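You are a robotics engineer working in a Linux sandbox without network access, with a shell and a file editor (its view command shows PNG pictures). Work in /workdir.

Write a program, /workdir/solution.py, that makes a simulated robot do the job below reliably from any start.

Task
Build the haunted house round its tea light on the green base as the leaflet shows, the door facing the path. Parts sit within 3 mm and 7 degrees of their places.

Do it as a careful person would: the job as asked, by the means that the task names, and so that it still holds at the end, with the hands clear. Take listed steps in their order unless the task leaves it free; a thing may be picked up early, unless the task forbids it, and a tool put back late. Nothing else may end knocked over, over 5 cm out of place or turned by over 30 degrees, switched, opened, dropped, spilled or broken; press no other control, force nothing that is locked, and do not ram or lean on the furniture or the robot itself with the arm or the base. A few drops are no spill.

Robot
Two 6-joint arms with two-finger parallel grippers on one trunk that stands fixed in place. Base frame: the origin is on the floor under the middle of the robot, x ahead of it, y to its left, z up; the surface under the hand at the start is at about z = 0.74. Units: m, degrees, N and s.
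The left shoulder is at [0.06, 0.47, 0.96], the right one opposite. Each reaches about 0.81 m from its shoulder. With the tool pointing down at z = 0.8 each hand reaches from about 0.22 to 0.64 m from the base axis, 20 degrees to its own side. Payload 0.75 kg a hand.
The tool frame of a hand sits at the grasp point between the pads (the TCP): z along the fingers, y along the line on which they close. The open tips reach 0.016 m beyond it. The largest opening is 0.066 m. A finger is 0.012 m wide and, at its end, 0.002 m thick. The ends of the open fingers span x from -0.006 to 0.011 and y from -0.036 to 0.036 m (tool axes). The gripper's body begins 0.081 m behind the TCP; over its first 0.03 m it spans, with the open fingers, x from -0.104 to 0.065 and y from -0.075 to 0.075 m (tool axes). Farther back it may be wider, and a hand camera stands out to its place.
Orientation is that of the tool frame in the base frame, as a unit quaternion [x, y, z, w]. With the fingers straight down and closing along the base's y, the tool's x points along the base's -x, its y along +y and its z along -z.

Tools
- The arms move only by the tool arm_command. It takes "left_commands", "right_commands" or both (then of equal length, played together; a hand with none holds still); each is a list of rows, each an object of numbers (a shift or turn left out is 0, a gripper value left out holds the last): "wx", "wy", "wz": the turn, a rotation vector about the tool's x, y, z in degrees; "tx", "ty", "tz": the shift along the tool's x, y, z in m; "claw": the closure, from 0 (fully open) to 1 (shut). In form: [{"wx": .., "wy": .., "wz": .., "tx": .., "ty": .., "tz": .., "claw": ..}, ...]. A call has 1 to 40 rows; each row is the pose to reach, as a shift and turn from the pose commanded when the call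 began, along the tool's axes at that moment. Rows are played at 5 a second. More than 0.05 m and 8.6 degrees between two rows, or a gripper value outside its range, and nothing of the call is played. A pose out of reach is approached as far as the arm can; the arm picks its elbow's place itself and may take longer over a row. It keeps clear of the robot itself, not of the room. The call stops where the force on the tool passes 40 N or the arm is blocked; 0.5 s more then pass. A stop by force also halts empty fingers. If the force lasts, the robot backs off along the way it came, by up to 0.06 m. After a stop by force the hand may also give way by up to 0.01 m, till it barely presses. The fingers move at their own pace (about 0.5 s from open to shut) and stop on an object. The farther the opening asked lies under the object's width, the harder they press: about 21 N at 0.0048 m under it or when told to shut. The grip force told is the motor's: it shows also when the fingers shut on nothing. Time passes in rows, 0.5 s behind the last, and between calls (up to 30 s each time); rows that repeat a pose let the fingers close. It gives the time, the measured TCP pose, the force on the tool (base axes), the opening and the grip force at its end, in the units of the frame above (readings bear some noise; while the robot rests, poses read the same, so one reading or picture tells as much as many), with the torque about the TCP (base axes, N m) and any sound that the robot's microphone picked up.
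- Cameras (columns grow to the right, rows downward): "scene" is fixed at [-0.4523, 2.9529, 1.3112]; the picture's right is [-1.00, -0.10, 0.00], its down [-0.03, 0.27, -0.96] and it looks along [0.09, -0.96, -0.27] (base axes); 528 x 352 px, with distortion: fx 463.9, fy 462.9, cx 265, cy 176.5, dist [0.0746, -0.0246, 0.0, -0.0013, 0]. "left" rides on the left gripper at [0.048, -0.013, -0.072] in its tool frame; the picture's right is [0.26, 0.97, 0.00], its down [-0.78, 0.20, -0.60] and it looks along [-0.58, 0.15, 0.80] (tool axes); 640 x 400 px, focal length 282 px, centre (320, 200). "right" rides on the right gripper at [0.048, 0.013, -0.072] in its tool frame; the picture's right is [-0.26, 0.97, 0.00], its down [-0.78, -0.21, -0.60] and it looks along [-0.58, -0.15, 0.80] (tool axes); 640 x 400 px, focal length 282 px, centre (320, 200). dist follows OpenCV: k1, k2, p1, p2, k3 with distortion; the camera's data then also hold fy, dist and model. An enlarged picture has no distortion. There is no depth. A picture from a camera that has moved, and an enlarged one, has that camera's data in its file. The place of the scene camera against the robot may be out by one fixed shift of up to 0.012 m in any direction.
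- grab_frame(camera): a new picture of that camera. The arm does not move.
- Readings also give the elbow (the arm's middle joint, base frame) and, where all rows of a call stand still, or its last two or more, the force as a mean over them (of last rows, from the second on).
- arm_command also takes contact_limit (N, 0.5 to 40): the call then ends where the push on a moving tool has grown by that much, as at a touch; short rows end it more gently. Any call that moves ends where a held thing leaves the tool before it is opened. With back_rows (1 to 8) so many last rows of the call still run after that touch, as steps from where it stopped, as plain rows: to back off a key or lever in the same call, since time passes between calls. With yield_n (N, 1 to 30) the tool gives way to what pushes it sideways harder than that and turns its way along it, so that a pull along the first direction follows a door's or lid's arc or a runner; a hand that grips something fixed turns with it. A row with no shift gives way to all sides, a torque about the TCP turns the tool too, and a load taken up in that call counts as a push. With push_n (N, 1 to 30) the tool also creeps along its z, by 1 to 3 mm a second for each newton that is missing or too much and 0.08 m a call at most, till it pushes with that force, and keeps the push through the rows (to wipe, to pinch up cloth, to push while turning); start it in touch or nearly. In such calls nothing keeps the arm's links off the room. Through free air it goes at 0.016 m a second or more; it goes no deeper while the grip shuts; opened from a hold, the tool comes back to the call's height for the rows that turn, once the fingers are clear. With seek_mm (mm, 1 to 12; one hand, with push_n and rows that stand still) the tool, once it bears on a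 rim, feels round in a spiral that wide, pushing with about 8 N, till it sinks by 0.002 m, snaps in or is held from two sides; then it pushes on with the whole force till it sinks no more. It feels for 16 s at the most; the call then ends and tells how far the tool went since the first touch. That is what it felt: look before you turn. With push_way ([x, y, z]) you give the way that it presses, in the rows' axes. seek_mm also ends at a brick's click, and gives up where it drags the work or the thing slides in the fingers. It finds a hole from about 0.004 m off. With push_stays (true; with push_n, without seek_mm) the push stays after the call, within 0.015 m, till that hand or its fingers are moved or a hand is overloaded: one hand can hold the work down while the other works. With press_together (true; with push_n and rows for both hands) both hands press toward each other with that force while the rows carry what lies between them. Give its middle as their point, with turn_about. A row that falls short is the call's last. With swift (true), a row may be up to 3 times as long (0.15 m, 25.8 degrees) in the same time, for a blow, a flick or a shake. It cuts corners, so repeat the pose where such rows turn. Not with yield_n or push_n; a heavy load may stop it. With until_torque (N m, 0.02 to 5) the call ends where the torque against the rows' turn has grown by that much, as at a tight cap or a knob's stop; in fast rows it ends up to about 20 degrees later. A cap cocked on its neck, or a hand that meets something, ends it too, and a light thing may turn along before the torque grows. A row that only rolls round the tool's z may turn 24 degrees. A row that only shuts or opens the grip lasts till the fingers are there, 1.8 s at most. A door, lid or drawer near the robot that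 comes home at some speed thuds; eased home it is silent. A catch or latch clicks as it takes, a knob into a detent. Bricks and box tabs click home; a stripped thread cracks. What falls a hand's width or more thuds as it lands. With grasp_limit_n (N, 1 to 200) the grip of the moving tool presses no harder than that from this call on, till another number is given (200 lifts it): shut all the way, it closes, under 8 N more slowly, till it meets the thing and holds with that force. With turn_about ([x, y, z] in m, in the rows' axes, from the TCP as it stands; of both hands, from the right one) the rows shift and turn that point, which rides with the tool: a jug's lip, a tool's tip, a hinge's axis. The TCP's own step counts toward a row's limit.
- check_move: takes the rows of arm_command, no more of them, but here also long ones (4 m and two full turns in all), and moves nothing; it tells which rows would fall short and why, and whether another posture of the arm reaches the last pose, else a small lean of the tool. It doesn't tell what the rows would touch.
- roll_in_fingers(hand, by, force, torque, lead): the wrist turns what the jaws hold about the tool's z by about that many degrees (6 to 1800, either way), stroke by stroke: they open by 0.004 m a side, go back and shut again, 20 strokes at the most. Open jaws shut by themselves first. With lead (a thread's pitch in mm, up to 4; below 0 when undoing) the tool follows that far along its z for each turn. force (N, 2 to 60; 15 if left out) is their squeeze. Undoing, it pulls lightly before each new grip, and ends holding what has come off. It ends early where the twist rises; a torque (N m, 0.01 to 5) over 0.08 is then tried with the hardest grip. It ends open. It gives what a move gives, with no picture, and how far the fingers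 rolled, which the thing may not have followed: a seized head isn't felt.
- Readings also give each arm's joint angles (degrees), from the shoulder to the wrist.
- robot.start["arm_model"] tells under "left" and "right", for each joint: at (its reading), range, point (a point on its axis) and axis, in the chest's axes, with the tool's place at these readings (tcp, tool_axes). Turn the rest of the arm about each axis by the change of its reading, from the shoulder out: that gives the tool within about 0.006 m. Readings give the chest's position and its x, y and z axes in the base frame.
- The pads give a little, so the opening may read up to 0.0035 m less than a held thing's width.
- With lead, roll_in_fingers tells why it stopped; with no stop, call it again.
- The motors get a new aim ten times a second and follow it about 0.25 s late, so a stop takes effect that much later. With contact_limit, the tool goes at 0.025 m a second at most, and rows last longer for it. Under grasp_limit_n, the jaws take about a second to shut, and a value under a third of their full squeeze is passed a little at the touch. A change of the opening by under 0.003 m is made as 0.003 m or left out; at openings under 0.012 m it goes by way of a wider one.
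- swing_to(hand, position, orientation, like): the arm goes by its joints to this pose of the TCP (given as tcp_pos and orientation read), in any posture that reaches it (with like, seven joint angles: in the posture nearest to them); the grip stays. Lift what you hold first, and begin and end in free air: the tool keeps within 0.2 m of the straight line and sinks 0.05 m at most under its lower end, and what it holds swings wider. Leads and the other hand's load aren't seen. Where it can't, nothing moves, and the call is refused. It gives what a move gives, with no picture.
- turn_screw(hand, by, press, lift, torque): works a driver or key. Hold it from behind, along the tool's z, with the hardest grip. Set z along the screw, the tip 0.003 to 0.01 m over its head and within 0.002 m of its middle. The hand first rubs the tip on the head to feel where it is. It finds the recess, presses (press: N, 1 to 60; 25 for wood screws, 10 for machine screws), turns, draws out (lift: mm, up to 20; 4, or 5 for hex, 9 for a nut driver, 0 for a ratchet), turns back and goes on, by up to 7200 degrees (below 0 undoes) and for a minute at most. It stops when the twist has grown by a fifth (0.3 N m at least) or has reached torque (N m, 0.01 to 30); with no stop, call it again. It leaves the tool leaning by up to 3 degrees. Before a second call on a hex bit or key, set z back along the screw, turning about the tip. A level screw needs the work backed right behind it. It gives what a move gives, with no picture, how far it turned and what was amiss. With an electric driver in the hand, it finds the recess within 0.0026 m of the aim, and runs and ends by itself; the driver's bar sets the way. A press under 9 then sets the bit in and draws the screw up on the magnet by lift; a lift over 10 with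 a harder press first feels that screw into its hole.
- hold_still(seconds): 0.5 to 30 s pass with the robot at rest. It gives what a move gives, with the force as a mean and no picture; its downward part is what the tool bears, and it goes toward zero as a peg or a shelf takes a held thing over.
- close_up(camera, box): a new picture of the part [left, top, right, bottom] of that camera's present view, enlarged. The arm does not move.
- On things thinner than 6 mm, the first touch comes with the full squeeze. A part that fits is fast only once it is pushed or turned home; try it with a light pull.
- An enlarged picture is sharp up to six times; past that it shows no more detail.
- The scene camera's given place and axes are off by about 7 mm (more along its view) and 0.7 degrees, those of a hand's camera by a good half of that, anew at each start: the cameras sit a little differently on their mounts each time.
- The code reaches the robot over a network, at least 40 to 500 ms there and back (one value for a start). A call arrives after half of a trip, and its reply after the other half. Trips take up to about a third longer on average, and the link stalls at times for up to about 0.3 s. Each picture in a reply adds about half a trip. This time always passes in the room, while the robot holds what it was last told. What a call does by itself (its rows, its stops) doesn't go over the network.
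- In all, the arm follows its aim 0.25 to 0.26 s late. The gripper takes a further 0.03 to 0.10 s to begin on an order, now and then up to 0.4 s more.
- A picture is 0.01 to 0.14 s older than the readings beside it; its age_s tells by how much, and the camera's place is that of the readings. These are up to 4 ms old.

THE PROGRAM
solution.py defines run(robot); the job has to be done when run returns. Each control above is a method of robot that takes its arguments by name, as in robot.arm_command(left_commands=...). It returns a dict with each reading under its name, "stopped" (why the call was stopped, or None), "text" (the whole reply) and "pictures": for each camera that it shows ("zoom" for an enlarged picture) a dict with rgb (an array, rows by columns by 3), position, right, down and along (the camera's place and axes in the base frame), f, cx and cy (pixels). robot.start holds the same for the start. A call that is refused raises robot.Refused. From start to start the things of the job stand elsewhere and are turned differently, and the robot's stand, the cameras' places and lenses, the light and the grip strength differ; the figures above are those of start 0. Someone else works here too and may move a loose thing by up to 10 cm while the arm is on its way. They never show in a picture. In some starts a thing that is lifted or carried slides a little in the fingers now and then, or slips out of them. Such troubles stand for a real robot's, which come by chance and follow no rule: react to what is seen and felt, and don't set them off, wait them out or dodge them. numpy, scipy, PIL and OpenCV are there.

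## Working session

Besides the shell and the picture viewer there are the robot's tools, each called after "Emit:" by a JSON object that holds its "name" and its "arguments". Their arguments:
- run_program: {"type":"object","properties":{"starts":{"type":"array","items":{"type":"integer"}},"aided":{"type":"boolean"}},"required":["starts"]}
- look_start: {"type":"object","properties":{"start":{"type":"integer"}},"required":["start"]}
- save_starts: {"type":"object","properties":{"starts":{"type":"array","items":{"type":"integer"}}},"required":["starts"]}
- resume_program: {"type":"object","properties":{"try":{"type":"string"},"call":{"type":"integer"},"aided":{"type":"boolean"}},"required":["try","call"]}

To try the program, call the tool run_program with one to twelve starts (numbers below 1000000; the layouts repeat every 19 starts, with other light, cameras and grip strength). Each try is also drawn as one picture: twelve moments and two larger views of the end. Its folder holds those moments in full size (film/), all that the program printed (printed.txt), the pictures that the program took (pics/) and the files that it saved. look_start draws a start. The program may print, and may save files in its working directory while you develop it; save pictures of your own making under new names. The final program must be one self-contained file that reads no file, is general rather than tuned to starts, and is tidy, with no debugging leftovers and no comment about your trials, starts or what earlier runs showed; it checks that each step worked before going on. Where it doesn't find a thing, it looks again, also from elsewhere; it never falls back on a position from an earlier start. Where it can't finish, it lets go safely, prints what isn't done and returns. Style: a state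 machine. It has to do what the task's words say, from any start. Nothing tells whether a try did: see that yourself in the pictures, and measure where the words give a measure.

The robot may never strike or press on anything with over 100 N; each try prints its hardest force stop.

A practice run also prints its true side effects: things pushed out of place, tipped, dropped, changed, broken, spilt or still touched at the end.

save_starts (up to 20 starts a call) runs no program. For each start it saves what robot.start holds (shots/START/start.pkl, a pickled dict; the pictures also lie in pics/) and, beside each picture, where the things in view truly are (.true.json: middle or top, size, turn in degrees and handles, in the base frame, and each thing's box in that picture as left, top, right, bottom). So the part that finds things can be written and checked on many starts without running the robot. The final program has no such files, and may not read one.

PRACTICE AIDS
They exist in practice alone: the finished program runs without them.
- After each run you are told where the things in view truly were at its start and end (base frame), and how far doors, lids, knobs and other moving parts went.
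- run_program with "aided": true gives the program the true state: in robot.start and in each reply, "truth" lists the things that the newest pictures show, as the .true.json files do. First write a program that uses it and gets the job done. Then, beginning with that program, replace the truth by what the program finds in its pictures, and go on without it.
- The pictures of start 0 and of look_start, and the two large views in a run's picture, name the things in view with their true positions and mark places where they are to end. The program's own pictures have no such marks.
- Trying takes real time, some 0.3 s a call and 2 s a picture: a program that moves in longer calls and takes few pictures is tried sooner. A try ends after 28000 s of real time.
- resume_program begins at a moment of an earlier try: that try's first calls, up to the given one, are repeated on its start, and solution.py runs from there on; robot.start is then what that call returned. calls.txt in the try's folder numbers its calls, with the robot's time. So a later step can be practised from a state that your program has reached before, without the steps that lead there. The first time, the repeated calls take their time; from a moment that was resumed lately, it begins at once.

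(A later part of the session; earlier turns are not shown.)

View /workdir/pics/c.png

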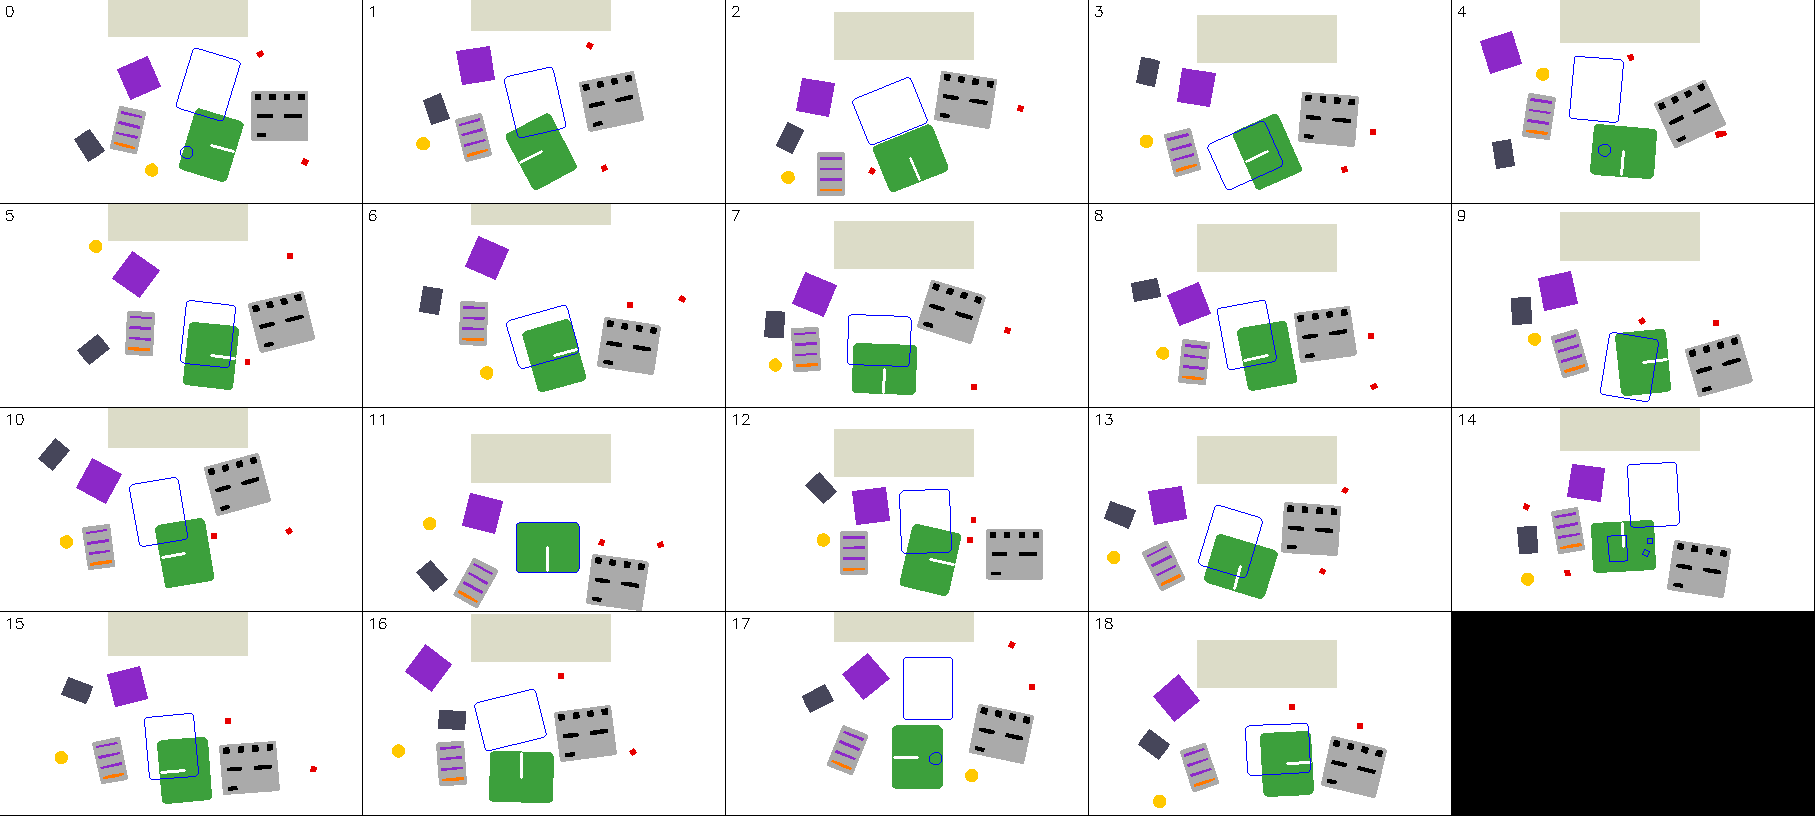

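```bash
cd /workdir && ls -la src tools && wc -l src/*.py && cat src/build.sh && cat src/a_geo.py src/b_shape.py
```

```text
src:
total 104
drwxr-xr-x 2 agent agent  4096 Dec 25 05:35 .
drwxr-xr-x 9 agent agent  4096 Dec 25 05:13 ..
-rw-r--r-- 1 agent agent  3455 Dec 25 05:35 a_geo.py
-rw-r--r-- 1 agent agent  6663 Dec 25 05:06 b_shape.py
-rwxr-xr-x 1 agent agent   219 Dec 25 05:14 build.sh
-rw-r--r-- 1 agent agent  6837 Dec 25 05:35 c_body.py
-rw-r--r-- 1 agent agent 10060 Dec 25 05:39 d_kit.py
-rw-r--r-- 1 agent agent 15408 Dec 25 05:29 e_vis.py
-rw-r--r-- 1 agent agent 11210 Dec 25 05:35 f_arm.py
-rw-r--r-- 1 agent agent  6294 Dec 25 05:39 g_room.py
-rw-r--r-- 1 agent agent 14111 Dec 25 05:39 h_plan.py
-rw-r--r-- 1 agent agent  2353 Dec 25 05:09 x_survey.py
-rw-r--r-- 1 agent agent   885 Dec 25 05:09 z_record.py

tools:
total 248
drwxr-xr-x 2 agent agent   4096 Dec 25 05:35 .
drwxr-xr-x 9 agent agent   4096 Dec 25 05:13 ..
-rw-r--r-- 1 agent agent   3032 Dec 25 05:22 cal19.pkl
-rw-r--r-- 1 agent agent   4370 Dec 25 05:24 rp.py
-rw-r--r-- 1 agent agent   3692 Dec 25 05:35 sim.py
-rw-r--r-- 1 agent agent    783 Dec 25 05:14 t1.py
-rw-r--r-- 1 agent agent   1663 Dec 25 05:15 t2.py
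-rw-r--r-- 1 agent agent   1400 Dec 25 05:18 t3.py
-rw-r--r-- 1 agent agent    183 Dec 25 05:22 t4.py
-rw-r--r-- 1 agent agent    947 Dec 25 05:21 t5.py
-rw-r--r-- 1 agent agent   1122 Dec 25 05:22 t6.py
-rw-r--r-- 1 agent agent   1764 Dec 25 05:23 t7.py
-rw-r--r-- 1 agent agent   1576 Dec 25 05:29 t8.py
-rw-r--r-- 1 agent agent 101143 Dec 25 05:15 v19.pkl
-rw-r--r-- 1 agent agent  92211 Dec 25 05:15 v19top.pkl
  126 src/a_geo.py
  146 src/b_shape.py
  139 src/c_body.py
  204 src/d_kit.py
  295 src/e_vis.py
  221 src/f_arm.py
  139 src/g_room.py
  244 src/h_plan.py
   37 src/x_survey.py
   22 src/z_record.py
 1573 total
#!/bin/bash
# build.sh [files after the core]  -> ../solution.py
cd /workdir/src; (cat a_geo.py; for f in b_shape.py c_body.py d_kit.py e_vis.py f_arm.py "$@"; do echo; echo; sed '0,/^#---/d' $f; done) > ../solution.py
"""Builds the haunted house on its green base with two arms and their hand cameras.

Things are found by fitting their edges in the pictures. The arms calibrate themselves on the
base, slide it to where both reach it, and then set in one part after another, in the order
of the leaflet. Lengths are in metres and angles in radians, but shapes are drawn in mm.
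"""
import copy
import functools

import cv2
import numpy as np
from numpy.lib.stride_tricks import sliding_window_view
from scipy.linalg import block_diag
from scipy.spatial import ConvexHull, Delaunay
from scipy.spatial.distance import cdist
from scipy.spatial.transform import Rotation

MM = 0.001
DEG = np.pi / 180
TABLE = 0.74
UP = np.array([0.0, 0.0, 1.0])


# ---------------------------------------------------------------- frames

def rotation(axis, angle):
    R = np.zeros(np.shape(angle) + (3, 3))
    i, j = (axis + 1) % 3, (axis + 2) % 3
    R[..., axis, axis] = 1
    R[..., i, i] = R[..., j, j] = np.cos(angle)
    R[..., j, i], R[..., i, j] = np.sin(angle), -np.sin(angle)
    return R


def rx(angle):
    return rotation(0, angle)


def ry(angle):
    return rotation(1, angle)


def rz(angle):
    return rotation(2, angle)


def frame(R, p=(0, 0, 0)):
    T = np.zeros(np.broadcast_shapes(np.shape(R)[:-2], np.shape(p)[:-1]) + (4, 4))
    T[..., :3, :3], T[..., :3, 3], T[..., 3, 3] = R, p, 1
    return T


def shift(p):
    return frame(np.eye(3), p)


def raised(T, height):
    return shift(np.multiply.outer(height, UP)) @ T


def inv(T):
    R = np.swapaxes(T[..., :3, :3], -1, -2)
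    return frame(R, -(R @ T[..., :3, 3:])[..., 0])


def apply(T, points):
    """The points as the frame T carries them; many frames give as many sets of points."""
    origin = T[:3, 3] if T.ndim == 2 else T[..., None, :3, 3]
    return np.asarray(points) @ np.swapaxes(T[..., :3, :3], -1, -2) + origin


def twist(v):
    """The frame that is shifted by v[:3] and turned by the rotation vector v[3:]."""
    return frame(Rotation.from_rotvec(v[..., 3:]).as_matrix(), v[..., :3])


def untwist(T):
    return np.concatenate([T[..., :3, 3], Rotation.from_matrix(T[..., :3, :3]).as_rotvec()], -1)


def adjoint(T):
    """Turns a twist in T's own frame into one in the frame that T is given in."""
    R = T[:3, :3]
    return np.block([[R, np.cross(T[:3, 3], R.T).T], [np.zeros((3, 3)), R]])


def norm(v):
    return np.linalg.norm(v, axis=-1)


def unit(v):
    v = np.asarray(v, float)
    return v / np.maximum(norm(v), 1e-12)[..., None]


def yaw_of(T):
    return np.arctan2(T[..., 1, 0], T[..., 0, 0])


def lean_of(T):
    return np.arccos(np.clip(T[..., 2, 2], -1, 1))


def wrap(angle):
    return (angle + np.pi) % (2 * np.pi) - np.pi


def levelled(T):
    """The frame set flat on the table."""
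    return frame(rz(yaw_of(T)), np.r_[T[:2, 3], TABLE])


def grid(*axes):
    """All combinations of these values, one a row."""
    return np.stack(np.meshgrid(*axes, indexing='ij'), -1).reshape(-1, len(axes))


def spread(shifts, turns):
    """The covariance of a pose from its deviations along and about x, y, z in mm and degrees."""
    return np.diag(np.square(np.r_[np.ones(3) * shifts * MM, np.ones(3) * turns * DEG]))


def level_spread(pose, along, about, up=0.5, lean=0.2):
    """Such a covariance, in the pose's own frame, for deviations on the table."""
    R = adjoint(frame(pose[:3, :3].T))
    return R @ spread((along, along, up), (lean, lean, about)) @ R.T
from a_geo import *
#---
# ---------------------------------------------------------------- shapes

def rect(w, d, x=0.0, y=0.0, r=0.0):
    """The outline of a rectangle about (x, y), with corners rounded by r."""
    out = []
    for k, (sx, sy) in enumerate([(1, 1), (-1, 1), (-1, -1), (1, -1)]):
        for a in (k + np.linspace(0, 1, 5 if r else 1)) * np.pi / 2:
            out.append([x + sx * (w / 2 - r) + r * np.cos(a), y + sy * (d / 2 - r) + r * np.sin(a)])
    return np.array(out)


def circle(r, x=0.0, y=0.0, n=32):
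    a = np.arange(n) * 2 * np.pi / n
    return np.c_[x + r * np.cos(a), y + r * np.sin(a)]


def arch(w, bottom, top, x=0.0):
    bow = circle(w / 2, x, top - w / 2, 20)[:11]
    return np.vstack([[x + w / 2, bottom], bow, [x - w / 2, bottom]])


def mirrored(half):
    """An outline from its right half, listed from the bottom up."""
    half = np.array(half, float)
    return np.vstack([half, half[half[:, 0] > 0][::-1] * [-1, 1]])


def level(outline, z):
    return np.c_[outline, np.full(len(outline), float(z))]


def upright(outline, y):
    return np.c_[outline[:, 0], np.full(len(outline), float(y)), outline[:, 1]]


def area_normal(ring):
    return unit(np.cross(ring, np.roll(ring, -1, 0)).sum(0))


class Shape:
    """A body as edges to find in pictures and as convex lumps that hide and collide."""

    def __init__(self):
        self.edges = np.zeros((0, 4, 3))        # two ends and the normals of the two faces
        self.marked = np.zeros(0, bool)         # shows even where it is no outline
        self.lumps = []                         # corners of each
        self.planes, self.starts = np.zeros((0, 4)), []

    def add_edges(self, a, b, n1, n2, marked=None):
        rows = np.stack(np.broadcast_arrays(a * MM, b * MM, n1, n2), 1)
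        if marked is None:
            marked = (rows[:, 2] * rows[:, 3]).sum(1) < np.cos(35 * DEG)
        self.edges = np.concatenate([self.edges, rows])
        self.marked = np.r_[self.marked, np.broadcast_to(marked, len(rows))]

    def add_lumps(self, lumps, planes, starts):
        self.starts += [len(self.planes) + k for k in starts]
        self.planes = np.vstack([self.planes, planes])
        self.lumps += lumps
        self.corners = np.vstack(self.lumps)
        self.low, self.high = self.corners.min(0), self.corners.max(0)
        self.middle = (self.low + self.high) / 2
        self.radius = norm(self.corners - self.middle).max()
        return self

    def lump(self, *rings):
        points = np.vstack(rings) * MM
        hull = ConvexHull(points)
        box = np.r_[np.c_[np.eye(3), -points.max(0)], np.c_[-np.eye(3), points.min(0)]]
        planes = np.unique(np.r_[hull.equations, box].round(6), axis=0)
        return self.add_lumps([points[hull.vertices]], planes, [0])

    def loft(self, *rings, ends=(True, True), marked=None, convex=True):
        """The body through these outlines, which follow each other along their normal."""
        rings = np.array(rings)
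        if area_normal(rings[0]) @ (rings[-1].mean(0) - rings[0].mean(0)) < 0:
            rings = rings[:, ::-1]
        ahead = np.roll(rings, -1, 1)
        sides = unit(np.cross(ahead[:-1] - rings[1:], ahead[1:] - rings[:-1]))
        faces = [-area_normal(rings[0])] + list(sides) + [area_normal(rings[-1])]
        for k in range(len(rings)):
            if (k > 0 or ends[0]) and (k < len(rings) - 1 or ends[1]):
                self.add_edges(rings[k], ahead[k], faces[k], faces[k + 1], marked)
        for k, side in enumerate(sides):
            self.add_edges(rings[k], rings[k + 1], side, np.roll(side, 1, 0), marked)
        return self.lump(*rings) if convex else self

    def cutout(self, outline, thickness):
        """A flat figure that stands in the x-z plane."""
        front, back = upright(outline, -thickness / 2), upright(outline, thickness / 2)
        self.loft(front, back, convex=False)
        for corners in Delaunay(outline).simplices:
            middle = tuple(outline[corners].mean(0))
            if cv2.pointPolygonTest(outline.astype(np.float32), middle, True) > 0.05:
                self.lump(front[corners], back[corners])
        return self

    def mark(self, ring, normal=UP, closed=True):
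        """An outline on a face: paint, or the rim of a socket."""
        a, b = (ring, np.roll(ring, -1, 0)) if closed else (ring[:-1], ring[1:])
        self.add_edges(a, b, normal, normal, True)
        return self

    def mark_faces(self, outline, y, turn=0.0, closed=True):
        """The same outline on the front and on the back."""
        for k in (-1, 1):
            self.mark(upright(outline, k * y) @ rz(turn).T, k * rz(turn)[:, 1], closed)
        return self

    def join(self, other, pose):
        """Takes in another shape that stands at this pose."""
        edges = other.edges @ pose[:3, :3].T
        edges[:, :2] += pose[:3, 3]
        self.edges, self.marked = np.r_[self.edges, edges], np.r_[self.marked, other.marked]
        return self.add_lumps([apply(pose, c) for c in other.lumps], other.planes @ inv(pose), other.starts)

    def clearance(self, points, enough=0.06):
        """About how far these points lie outside the body, exactly only up to `enough`."""
        gap = np.maximum(self.low - points, points - self.high).max(-1)
        near = gap < enough
        if near.any():
            each = points[near] @ self.planes[:, :3].T + self.planes[:, 3]
            gap[near] = np.maximum.reduceat(each, self.starts, 1).min(1)
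        return gap

    def hides(self, eye, points, margin):
        """Which points lie behind the body, grown by margin, as seen from eye."""
        rays = points - eye
        nearest = np.clip(rays @ (self.middle - eye) / (rays * rays).sum(1), 0, 1)
        hidden = norm(eye + nearest[:, None] * rays - self.middle) < self.radius + 2 * abs(margin)
        if hidden.any():
            rate = rays[hidden] @ self.planes[:, :3].T
            rate[np.abs(rate) < 1e-12] = 1e-12
            t = (margin - self.planes[:, :3] @ eye - self.planes[:, 3]) / rate
            enter = np.maximum.reduceat(np.where(rate < 0, t, 0.0), self.starts, 1)
            leave = np.minimum.reduceat(np.where(rate > 0, t, 1.0), self.starts, 1)
            hidden[hidden] = (np.maximum(enter, 0) < np.minimum(leave, 1)).any(1)
        return hidden

    def filling(self, step):
        """Points of a grid of about that step which lie in the body."""
        counts = np.ceil((self.high - self.low) / step).astype(int)
        points = grid(*[np.linspace(a, b, 2 * n + 1)[1::2] for a, b, n in zip(self.low, self.high, counts)])
        return points[self.clearance(points) < 0]
```

```bash
cd /workdir && cat src/c_body.py src/d_kit.py
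```

```text
from b_shape import *
#---
# ---------------------------------------------------------------- the robot's geometry

SIDES = ('left', 'right')
OUTWARD = {'left': 1, 'right': -1}
SHOULDER = {side: np.array([0.06, 0.47 * OUTWARD[side], 0.96]) for side in SIDES}
UPPER, UPPER_BEND, FORE, HAND = 0.3059, 11.22 * DEG, 0.3, 0.2
MOUNT = {'left': twist(np.r_[0.0483, -0.0129, -0.07245, np.radians([-31.16, -23.97, 72.44])]),
         'right': twist(np.r_[0.0483, 0.0129, -0.07245, np.radians([-25.67, -33.42, 100.85])])}
FOCAL = 282.0
DOWN = np.diag([-1.0, 1.0, -1.0])
WIDEST = 0.066
PAD = np.array([0.003, 0.0, 0.008])             # where the fingers hold, in the tool's frame
FINGER = np.array([[16.4, -2, 8.5, 1], [-20, -14, 15.6, 17.6], [-45, -26, 26, 25], [-75, -26, 26, 25]])
JOINT_RANGE = np.radians([[-130, -90, 32, -168, 12, -168], [130, 66, 151, 168, 120, 168]])
JOINT_EASE = np.radians([10, 10, 26, 10, 22, 10])


def ease(q):
    """How well an arm works in these postures: 1 at best, below 0 where it doesn't."""
    return np.minimum((np.minimum(q - JOINT_RANGE[0], JOINT_RANGE[1] - q) / JOINT_EASE).min(-1), 1)


def motion(at, points, axes):
    """The twists, in the frame `at`, of unit turns about these axes: one column each."""
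    R = at[:3, :3]
    return np.c_[np.cross(axes, at[:3, 3] - points) @ R, axes @ R].T


class Chain:
    """An arm's geometry, with the errors of its joints' zeros, its camera's mount and its shoulder."""

    def __init__(self, side, errors=np.zeros(18)):
        self.zeros = errors[:6]
        self.mount = twist(errors[6:12]) @ MOUNT[side]
        self.root = shift(SHOULDER[side]) @ twist(errors[12:])

    def links(self, q):
        """The tool's frame, and for each joint a point on its axis and the axis' direction."""
        q = np.moveaxis(q + self.zeros, -1, 0)
        turned = self.root[:3, :3] @ rz(q[0])
        fore = turned @ ry(q[1] + q[2])
        rolled = fore @ rz(q[3])
        R = rolled @ ry(q[4]) @ rz(q[5])
        elbow = self.root[:3, 3] + (turned @ ry(q[1] + UPPER_BEND))[..., 2] * UPPER
        wrist = elbow + fore[..., 2] * FORE
        shoulder = np.broadcast_to(self.root[:3, 3], wrist.shape)
        axes = [turned[..., 2], turned[..., 1], turned[..., 1], fore[..., 2], rolled[..., 1], R[..., 2]]
        return (frame(R, wrist + HAND * R[..., 2]),
                np.stack([shoulder, shoulder, elbow, wrist, wrist, wrist], -2), np.stack(axes, -2))

    def tool(self, q):
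        return self.links(q)[0]

    def joints(self, T):
        """Joint angles for tool frames, elbow up; the arm is stretched out where it can't reach."""
        T = inv(self.root) @ T
        w = T[..., :3, 3] - HAND * T[..., :3, 2]
        bend = np.arccos(np.clip(((w * w).sum(-1) - UPPER ** 2 - FORE ** 2) / (2 * UPPER * FORE), -1, 1))
        turn = np.arctan2(w[..., 1], w[..., 0])
        lift = np.arctan2(norm(w[..., :2]), w[..., 2]) - np.arctan2(FORE * np.sin(bend), UPPER + FORE * np.cos(bend))
        M = ry(-lift - bend) @ rz(-turn) @ T[..., :3, :3]
        return np.stack([turn, lift - UPPER_BEND, bend + UPPER_BEND, np.arctan2(M[..., 1, 2], M[..., 0, 2]),
                         lean_of(M), np.arctan2(M[..., 2, 1], -M[..., 2, 0])], -1) - self.zeros

    def sharpen(self, q, T):
        """Joint angles near q that give the tool frame T, which is read more finely than they are."""
        tool, points, axes = self.links(q)
        scale = np.r_[1, 1, 1, [0.1] * 3]
        J = motion(tool, points, axes) * scale[:, None]
        return q + np.linalg.solve(J.T @ J + 1e-5 * np.eye(6), J.T @ (untwist(inv(tool) @ T) * scale))

    def body(self, q, balls):
        """Where a hand's balls and those of its forearm are in these postures, and their radii."""
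        tool, points, axes = self.links(q)
        back = np.arange(1, 5)[:, None] * 0.06
        fore = points[..., None, 3, :] - back * axes[..., None, 3, :]
        return np.concatenate([apply(tool, balls[:, :3]), fore], -2), np.r_[balls[:, 3], [0.045] * len(back)]

    def looking(self, eye, point, roll=0.0):
        """The postures in which the camera at `eye` has the point in the part of its view that
        the fingers leave free."""
        ahead = unit(point - eye)
        left = unit(np.cross(UP, ahead))
        R = np.stack([left, np.cross(ahead, left), ahead], -1) @ rz(roll) @ rx(-17 * DEG)
        return self.joints(frame(R, eye) @ inv(self.mount))

    def lookouts(self, point, distances, heights):
        """Postures with ease that look at the point from these distances and heights (degrees)."""
        sideways = np.radians(np.arange(-90, 91, 22.5))
        far, high, bearing, roll = grid(distances, np.radians(heights), sideways, sideways[::2]).T
        home = self.root[:3, 3] - point
        eyes = point + far[:, None] * (rz(np.arctan2(home[1], home[0]) + bearing) @ ry(-high))[..., 0]
        postures = self.looking(eyes, point, roll)
        return postures[ease(postures) > 0.3]


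def opening_for(width):
    return min(width + 16 * MM, WIDEST)


def above(tools, height):
    """The tool frames, each raised as far as needed to keep its fingertips at this height."""
    tips = apply(tools, np.array([[x, 0, FINGER[0, 0]] for x in FINGER[0, 1:3]]) * MM)
    return raised(tools, np.maximum(height - tips[..., 2].min(-1), 0))


@functools.lru_cache
def finger_shape(opening):
    """The fingers as they hide things from the cameras."""
    shape = Shape()
    for k in (-1, 1):
        rings = [level(rect(b - a, t, (a + b) / 2, k * (opening / MM + t) / 2), z) for z, a, b, t in FINGER]
        shape.lump(*rings[:2]).lump(*rings[1:])
    return shape


def arm_shape(opening, elbow):
    """A hand and its forearm, in the tool's frame."""
    shape = Shape().join(finger_shape(opening), np.eye(4))
    for outline, front, back in ((rect(50, 156), -72, -120), (rect(182, 66, -17), -68, -128), (rect(90, 90), -120, -240)):
        shape.lump(level(outline, front), level(outline, back))
    cube = grid(*[(-35, 35)] * 3)
    return shape.lump(cube - UP * HAND / MM, cube + elbow / MM)


@functools.lru_cache
def hand_balls(opening):
    """Balls (x, y, z, radius) in the tool's frame that cover a hand with its two cameras."""
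    balls = [(0, y, -96, 24) for y in np.linspace(-55, 55, 6)]
    balls += [(x, y, -101, 26) for x in (-35, -60, -82) for y in (-10, 10)]
    balls += [(56, -14, -84, 19), (56, 14, -84, 19), (30, 0, -96, 22), *[(0, 0, z, 42) for z in (-130, -165, -200)]]
    for z in (16.4, 11, 5, -2, -10, -19, -29, -40, -52, -66):
        a, b, t = (np.interp(-z, -FINGER[:, 0], FINGER[:, k]) for k in (1, 2, 3))
        r = min(t / 2, 6)
        for x, y in grid(np.linspace(a + r / 2, b - r / 2, 3), np.unique([r, t - r])):
            balls += [(x, k * (opening / MM / 2 + y), min(z, 16.4 - r), r) for k in (-1, 1)]
    return np.array(balls) * MM
from c_body import *
#---
# ---------------------------------------------------------------- the kit

def spot(x=0.0, y=0.0, z=0.0, turn=0.0):
    """A frame given in mm and degrees about z."""
    return frame(rz(turn * DEG), np.array([x, y, z]) * MM)


def pinch(width, x=0.0, y=0.0, z=0.0, turn=0.0, cost=0.0, most=130):
    """A place to hold a thing: the pads meet there along y, turned about z, and the hand
    may come in up to `most` degrees from straight above."""
    frames = [spot(x, y, z, turn) @ frame(ry(a * DEG) @ DOWN @ rz(flip)) @ shift(-PAD)
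              for a in range(-most, most + 1, 10) for flip in (0, np.pi)]
    return [(T, width * MM, cost) for T in frames]


def resting_poses(shape, turns):
    """The ways in which the shape lies firmly on a table, over the origin; upright comes first."""
    centre, downs = shape.filling(shape.radius / 12).mean(0), [-UP]
    for plane in ConvexHull(shape.corners).equations:
        down, depth = plane[:3], -plane[:3] @ centre - plane[3]
        flat = (shape.corners - centre) @ laid(down).T
        support = cv2.convexHull(flat[flat[:, 2] < 0.4 * MM - depth, :2].astype(np.float32))
        if (cv2.pointPolygonTest(support, (0, 0), True) > 0.09 * depth + 0.5 * MM
                and (turns[:, :3, :3] @ down @ np.transpose(downs)).max() < np.cos(12 * DEG)):
            downs.append(down)
    poses = [frame(laid(down)) @ shift(-shape.middle) for down in downs]
    return [raised(T, -apply(T, shape.corners)[:, 2].min()) for T in poses]


def laid(down):
    """A rotation that turns this direction down."""
    return ry(np.arccos(np.clip(-down[2], -1, 1))) @ rz(-np.arctan2(down[1], down[0]) * (abs(down[2]) < 0.999))


class Kind:
    """What all things of one kind share. Each stands on the origin of its frame, front to -y."""

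    def __init__(self, name, shape, colours, turns=1, pinches=(), entry=10):
        self.name, self.shape, self.colours = name, shape, colours
        self.turns = frame(rz(np.arange(turns) * 2 * np.pi / turns))     # leave it the same
        self.entry = entry * MM                 # how far it goes into its seat
        grips = sum(pinches, [])
        self.grips, self.widths, self.costs = (np.array([g[k] for g in grips]) for k in range(3))
        self.rests = resting_poses(shape, self.turns) if grips else [np.eye(4)]
        inner = shape.filling(10 * MM)
        outer = np.unique(np.r_[shape.corners, shape.edges[:, :2].mean(1)].round(3), axis=0)
        outer = outer[np.unique(np.floor(outer / (5 * MM)), axis=0, return_index=True)[1]]
        self.balls = np.r_[np.c_[inner, np.full(len(inner), 4 * MM)], np.c_[outer, np.full(len(outer), MM)]]


def peg(w, d, top):
    return [level(rect(w - 2.2, d - 2.2), 0), level(rect(w, d), 2.5), level(rect(w, d), top)]


def plate(w, d, r):
    return Shape().loft(level(rect(w, d, r=r), 0), level(rect(w, d, r=r), 14))


def base_kind():
    shape = plate(190, 150, 12)
    for x, y in grid((-36, 36), (-16, 56)):
        shape.mark(level(rect(17, 17, x, y), 14))
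    shape.mark(level(circle(22.5, 0, 20), 18)).mark(level(circle(19.3, 0, 20), 18))
    shape.lump(level(circle(22.5, 0, 20, 16), 13), level(circle(22.5, 0, 20, 16), 18))
    for x, y in ((0, -30), (3, -45), (-2, -60)):
        shape.mark(level(rect(22, 11, x, y, 3), 14.4))
    shape.mark(level(rect(19, 9, -66, -50), 14)).mark(level(rect(27, 9, 62, -50), 14))
    webs = [(55, 0, y, 90, 0) for y in (-16, 56)] + [(55, x, 20, 0, 0) for x in (-36, 36)]
    webs += [(50.5, x, y, 90, 0.2) for x, y in grid((-69.75, 69.75), (-16, 56))]
    webs += [(10.5, x, 69.75, 0, 0.25) for x in (-36, 36)]
    kind = Kind('base', shape, ['green'], 1, [pinch(w, x, y, 8, turn, cost, 40) for w, x, y, turn, cost in webs])
    kind.grips, kind.rests = above(kind.grips, 7.5 * MM), kind.rests[:1]
    return kind


def leaflet_kind():
    sheet = Shape().loft(upright(rect(420, 297, 0, 148.5), 0), upright(rect(420, 297, 0, 148.5), 1))
    prints = [[(-194.5, 214.5), (-163.5, 239), (-107, 217), (-135, 191)], rect(88, 67.5, 150, 43, 5)]
    for outline in prints + [rect(400, 259.5, 0, 136), rect(200, 259.5, 0, 136), rect(400, 87, 0, 136.5)]:
        sheet.mark(upright(np.array(outline), 0), np.array([0.0, -1, 0]))
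    return Kind('leaflet', Shape().join(sheet, frame(rx(-28.5 * DEG), (0, 0, 5 * MM))), ['green', 'cream'])


def post_rack_kind():
    shape = plate(170, 150, 5)
    for x in (10, 55):
        shape.mark(level(rect(13, 13, x, -58), 14))
    return Kind('post holder', shape, ['grey'])


def light_kind():
    shape = Shape()
    shape.loft(*[level(circle(r), z) for r, z in ((17.5, 0), (18.5, 1), (18.5, 16), (17.5, 17))], marked=False)
    flame = ((2.3, 17), (4.3, 22.3), (3.7, 27.9), (0.6, 36))
    shape.loft(*[level(circle(r, n=12), z) for r, z in flame], marked=False)
    pinches = [pinch(37, z=15.5, turn=a, most=60) for a in range(0, 180, 30)]
    return Kind('tea light', shape, ['cream', 'orange'], 12, pinches, 4)


def post_kind():
    shape = Shape().loft(*peg(16, 16, 10), ends=(True, False))
    for w, x, y in [(8, 0, 0)] + [(5.1, x, y) for x, y in grid((-5.45, 5.45), (-5.45, 5.45))]:
        rings = [level(rect(w - less, w - less, x, y), z) for less, z in ((0, 10), (0, 74.1), (2.4, 76))]
        shape.loft(*rings, ends=(False, True))
    pinches = [pinch(16, z=z, turn=a, cost=cost) for a in (0, 90) for z, cost in ((62, 0), (68, 0.05), (45, 0.2))]
    return Kind('post', shape, ['dark'], 4, pinches)


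def wall_pinches():
    return [pinch(5, z=55), pinch(5, z=60, cost=0.1)]


def wall_kind():
    shape = Shape().loft(level(rect(63, 5), 0), level(rect(63, 5), 64))
    for x in (-12, 12):
        shape.mark_faces(arch(19, 16, 50, x), 2.7)
    return Kind('window wall', shape, ['purple', 'orange'], 2, wall_pinches(), 66)


def door_kind():
    doorway = arch(24, 0, 42.2)
    shape = Shape().cutout(np.vstack([doorway, [[-31.5, 0], [-31.5, 64], [31.5, 64], [31.5, 0]]]), 5)
    shape.mark_faces(arch(28, 0, 44.2), 2.7, closed=False)
    return Kind('door wall', shape, ['purple', 'orange'], 2, wall_pinches(), 66)


def storey_kind():
    skirt, box = rect(100, 100), rect(58, 44)
    shape = Shape().loft(level(skirt, 0), level(skirt, 9), level(box, 19))
    shape.loft(level(box, 19), level(box, 53.7), level(rect(55, 41), 56), ends=(False, True))
    for x in (-16, 0, 16):
        shape.mark_faces(arch(9, 26, 44, x), 22.2)
    shape.mark_faces(arch(9, 26, 44), 29.2, 90 * DEG).mark(level(rect(89.5, 89.5), 0), -UP)
    pinches = [pinch(44, z=44), pinch(58, z=44, turn=90, cost=0.25)]
    return Kind('upper storey', shape, ['purple', 'dark', 'orange'], 2, pinches, 6)


def roof_kind():
    eaves, ridge = rect(78, 56), rect(78, 20)
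    shape = Shape().loft(level(eaves, 0), level(eaves, 9), level(ridge, 26))
    shape.loft(level(ridge, 26), level(ridge, 36), ends=(False, True))
    for w, d, x in ((13, 13, -26), (15, 9, 0), (13, 13, 26)):
        shape.mark(level(rect(w, d, x), 36))
    shape.mark(level(rect(59, 45), 0), -UP)
    pinches = [pinch(20, z=34), pinch(56, z=11, cost=0.3)]
    return Kind('roof', shape, ['dark', 'grey'], 2, pinches, 6)


def chimney_kind():
    shape = Shape().loft(*peg(12, 12, 22), ends=(True, False))
    shape.loft(level(rect(15, 15), 22), level(rect(15, 15), 31.7)).mark(level(rect(9.6, 9.6), 32))
    return Kind('chimney', shape, ['red'], 4, [pinch(15, z=27, turn=a) for a in (0, 90)])


def bat_kind():
    wing = [(4.5, 11), (4.5, 42), (5, 44), (9, 42.6), (13, 48.4), (19, 47.4), (21, 53.4), (26, 58.2),
            (13, 62), (4.9, 54.3), (4.5, 62), (0, 57.3)]
    shape = Shape().loft(*peg(14, 8, 11)).cutout(mirrored(wing), 8)
    for x in (-2.2, 2.2):
        shape.mark_faces(circle(1.3, x, 53.4, 8), 4.2)
    pinches = [pinch(8, z=50), pinch(9, z=32, turn=90, cost=0.4)]
    return Kind('bat', shape, ['dark'], 1, pinches)


def tree_kind():
    outline = [(9, 11), (4.5, 37), (15.8, 46.6), (15.8, 48.4), (21.8, 57.9), (21.4, 59.7), (18.7, 59.6),
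               (12.6, 50), (2.9, 42.7), (5.3, 66), (4.8, 67.8), (1.5, 67.9), (0.8, 65.5), (-1.8, 42.4),
               (-10.1, 50.6), (-11.3, 63.7), (-14.4, 63.4), (-14, 52.5), (-22.2, 54.2), (-22.4, 51.4),
               (-16.4, 49.2), (-4.5, 37), (-9, 11)]
    shape = Shape().loft(*peg(18, 8, 11), ends=(True, False)).cutout(np.array(outline), 8)
    pinches = [pinch(8, z=40), pinch(8, 2, 0, 56, cost=0.1), pinch(11.5, z=30, turn=90, cost=0.6)]
    return Kind('tree', shape, ['brown'], 1, pinches)


def stone_kind():
    shape = Shape().loft(*peg(26, 8, 3), ends=(True, False)).cutout(arch(26, 2.5, 44), 8)
    cross = [(1.3, 19.6), (1.3, 31.6), (6.5, 31.6), (6.5, 34.4), (1.3, 34.4), (1.3, 38.5)]
    shape.mark_faces(mirrored(cross), 4.1)
    pinches = [pinch(8, z=35), pinch(8, z=40, cost=0.1), pinch(26, z=31, turn=90, cost=0.2)]
    return Kind('gravestone', shape, ['grey'], 1, pinches)


BASE, LEAFLET = base_kind(), leaflet_kind()
POST_RACK, WALL_RACK = post_rack_kind(), Kind('wall holder', plate(82, 130, 5), ['grey'])
LIGHT, POST, WALL, DOOR = light_kind(), post_kind(), wall_kind(), door_kind()
STOREY, ROOF, CHIMNEY = storey_kind(), roof_kind(), chimney_kind()
BAT, TREE, STONE = bat_kind(), tree_kind(), stone_kind()

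RACKED = {POST_RACK: [(POST, spot(x, 58, 4)) for x in (-66, -22, 22, 66)]
          + [(TREE, spot(-45, 0, 4)), (BAT, spot(40, 0, 4)), (STONE, spot(-55, -58, 4))],
          WALL_RACK: [(DOOR, spot(0, -48, 4))] + [(WALL, spot(0, y, 4)) for y in (-16, 16, 48)]}

# The leaflet's steps: each part, what it rests on, and where.
STEPS = [[(LIGHT, BASE, spot(0, 20, 14))],
         [(POST, BASE, spot(x, y, 4)) for x, y in grid((-36, 36), (-16, 56))],
         [(WALL, BASE, spot(x, y, 14, a)) for x, y, a in ((-36, 20, 90), (0, 56, 0), (36, 20, 90))],
         [(DOOR, BASE, spot(0, -16, 14))],
         [(STOREY, BASE, spot(0, 20, 74))],
         [(ROOF, STOREY, spot(0, 0, 50))],
         [(CHIMNEY, ROOF, spot(x, 0, 26)) for x in (-26, 26)],
         [(BAT, ROOF, spot(0, 0, 26))],
         [(TREE, BASE, spot(-66, -50, 4)), (STONE, BASE, spot(62, -50, 4))]]
```

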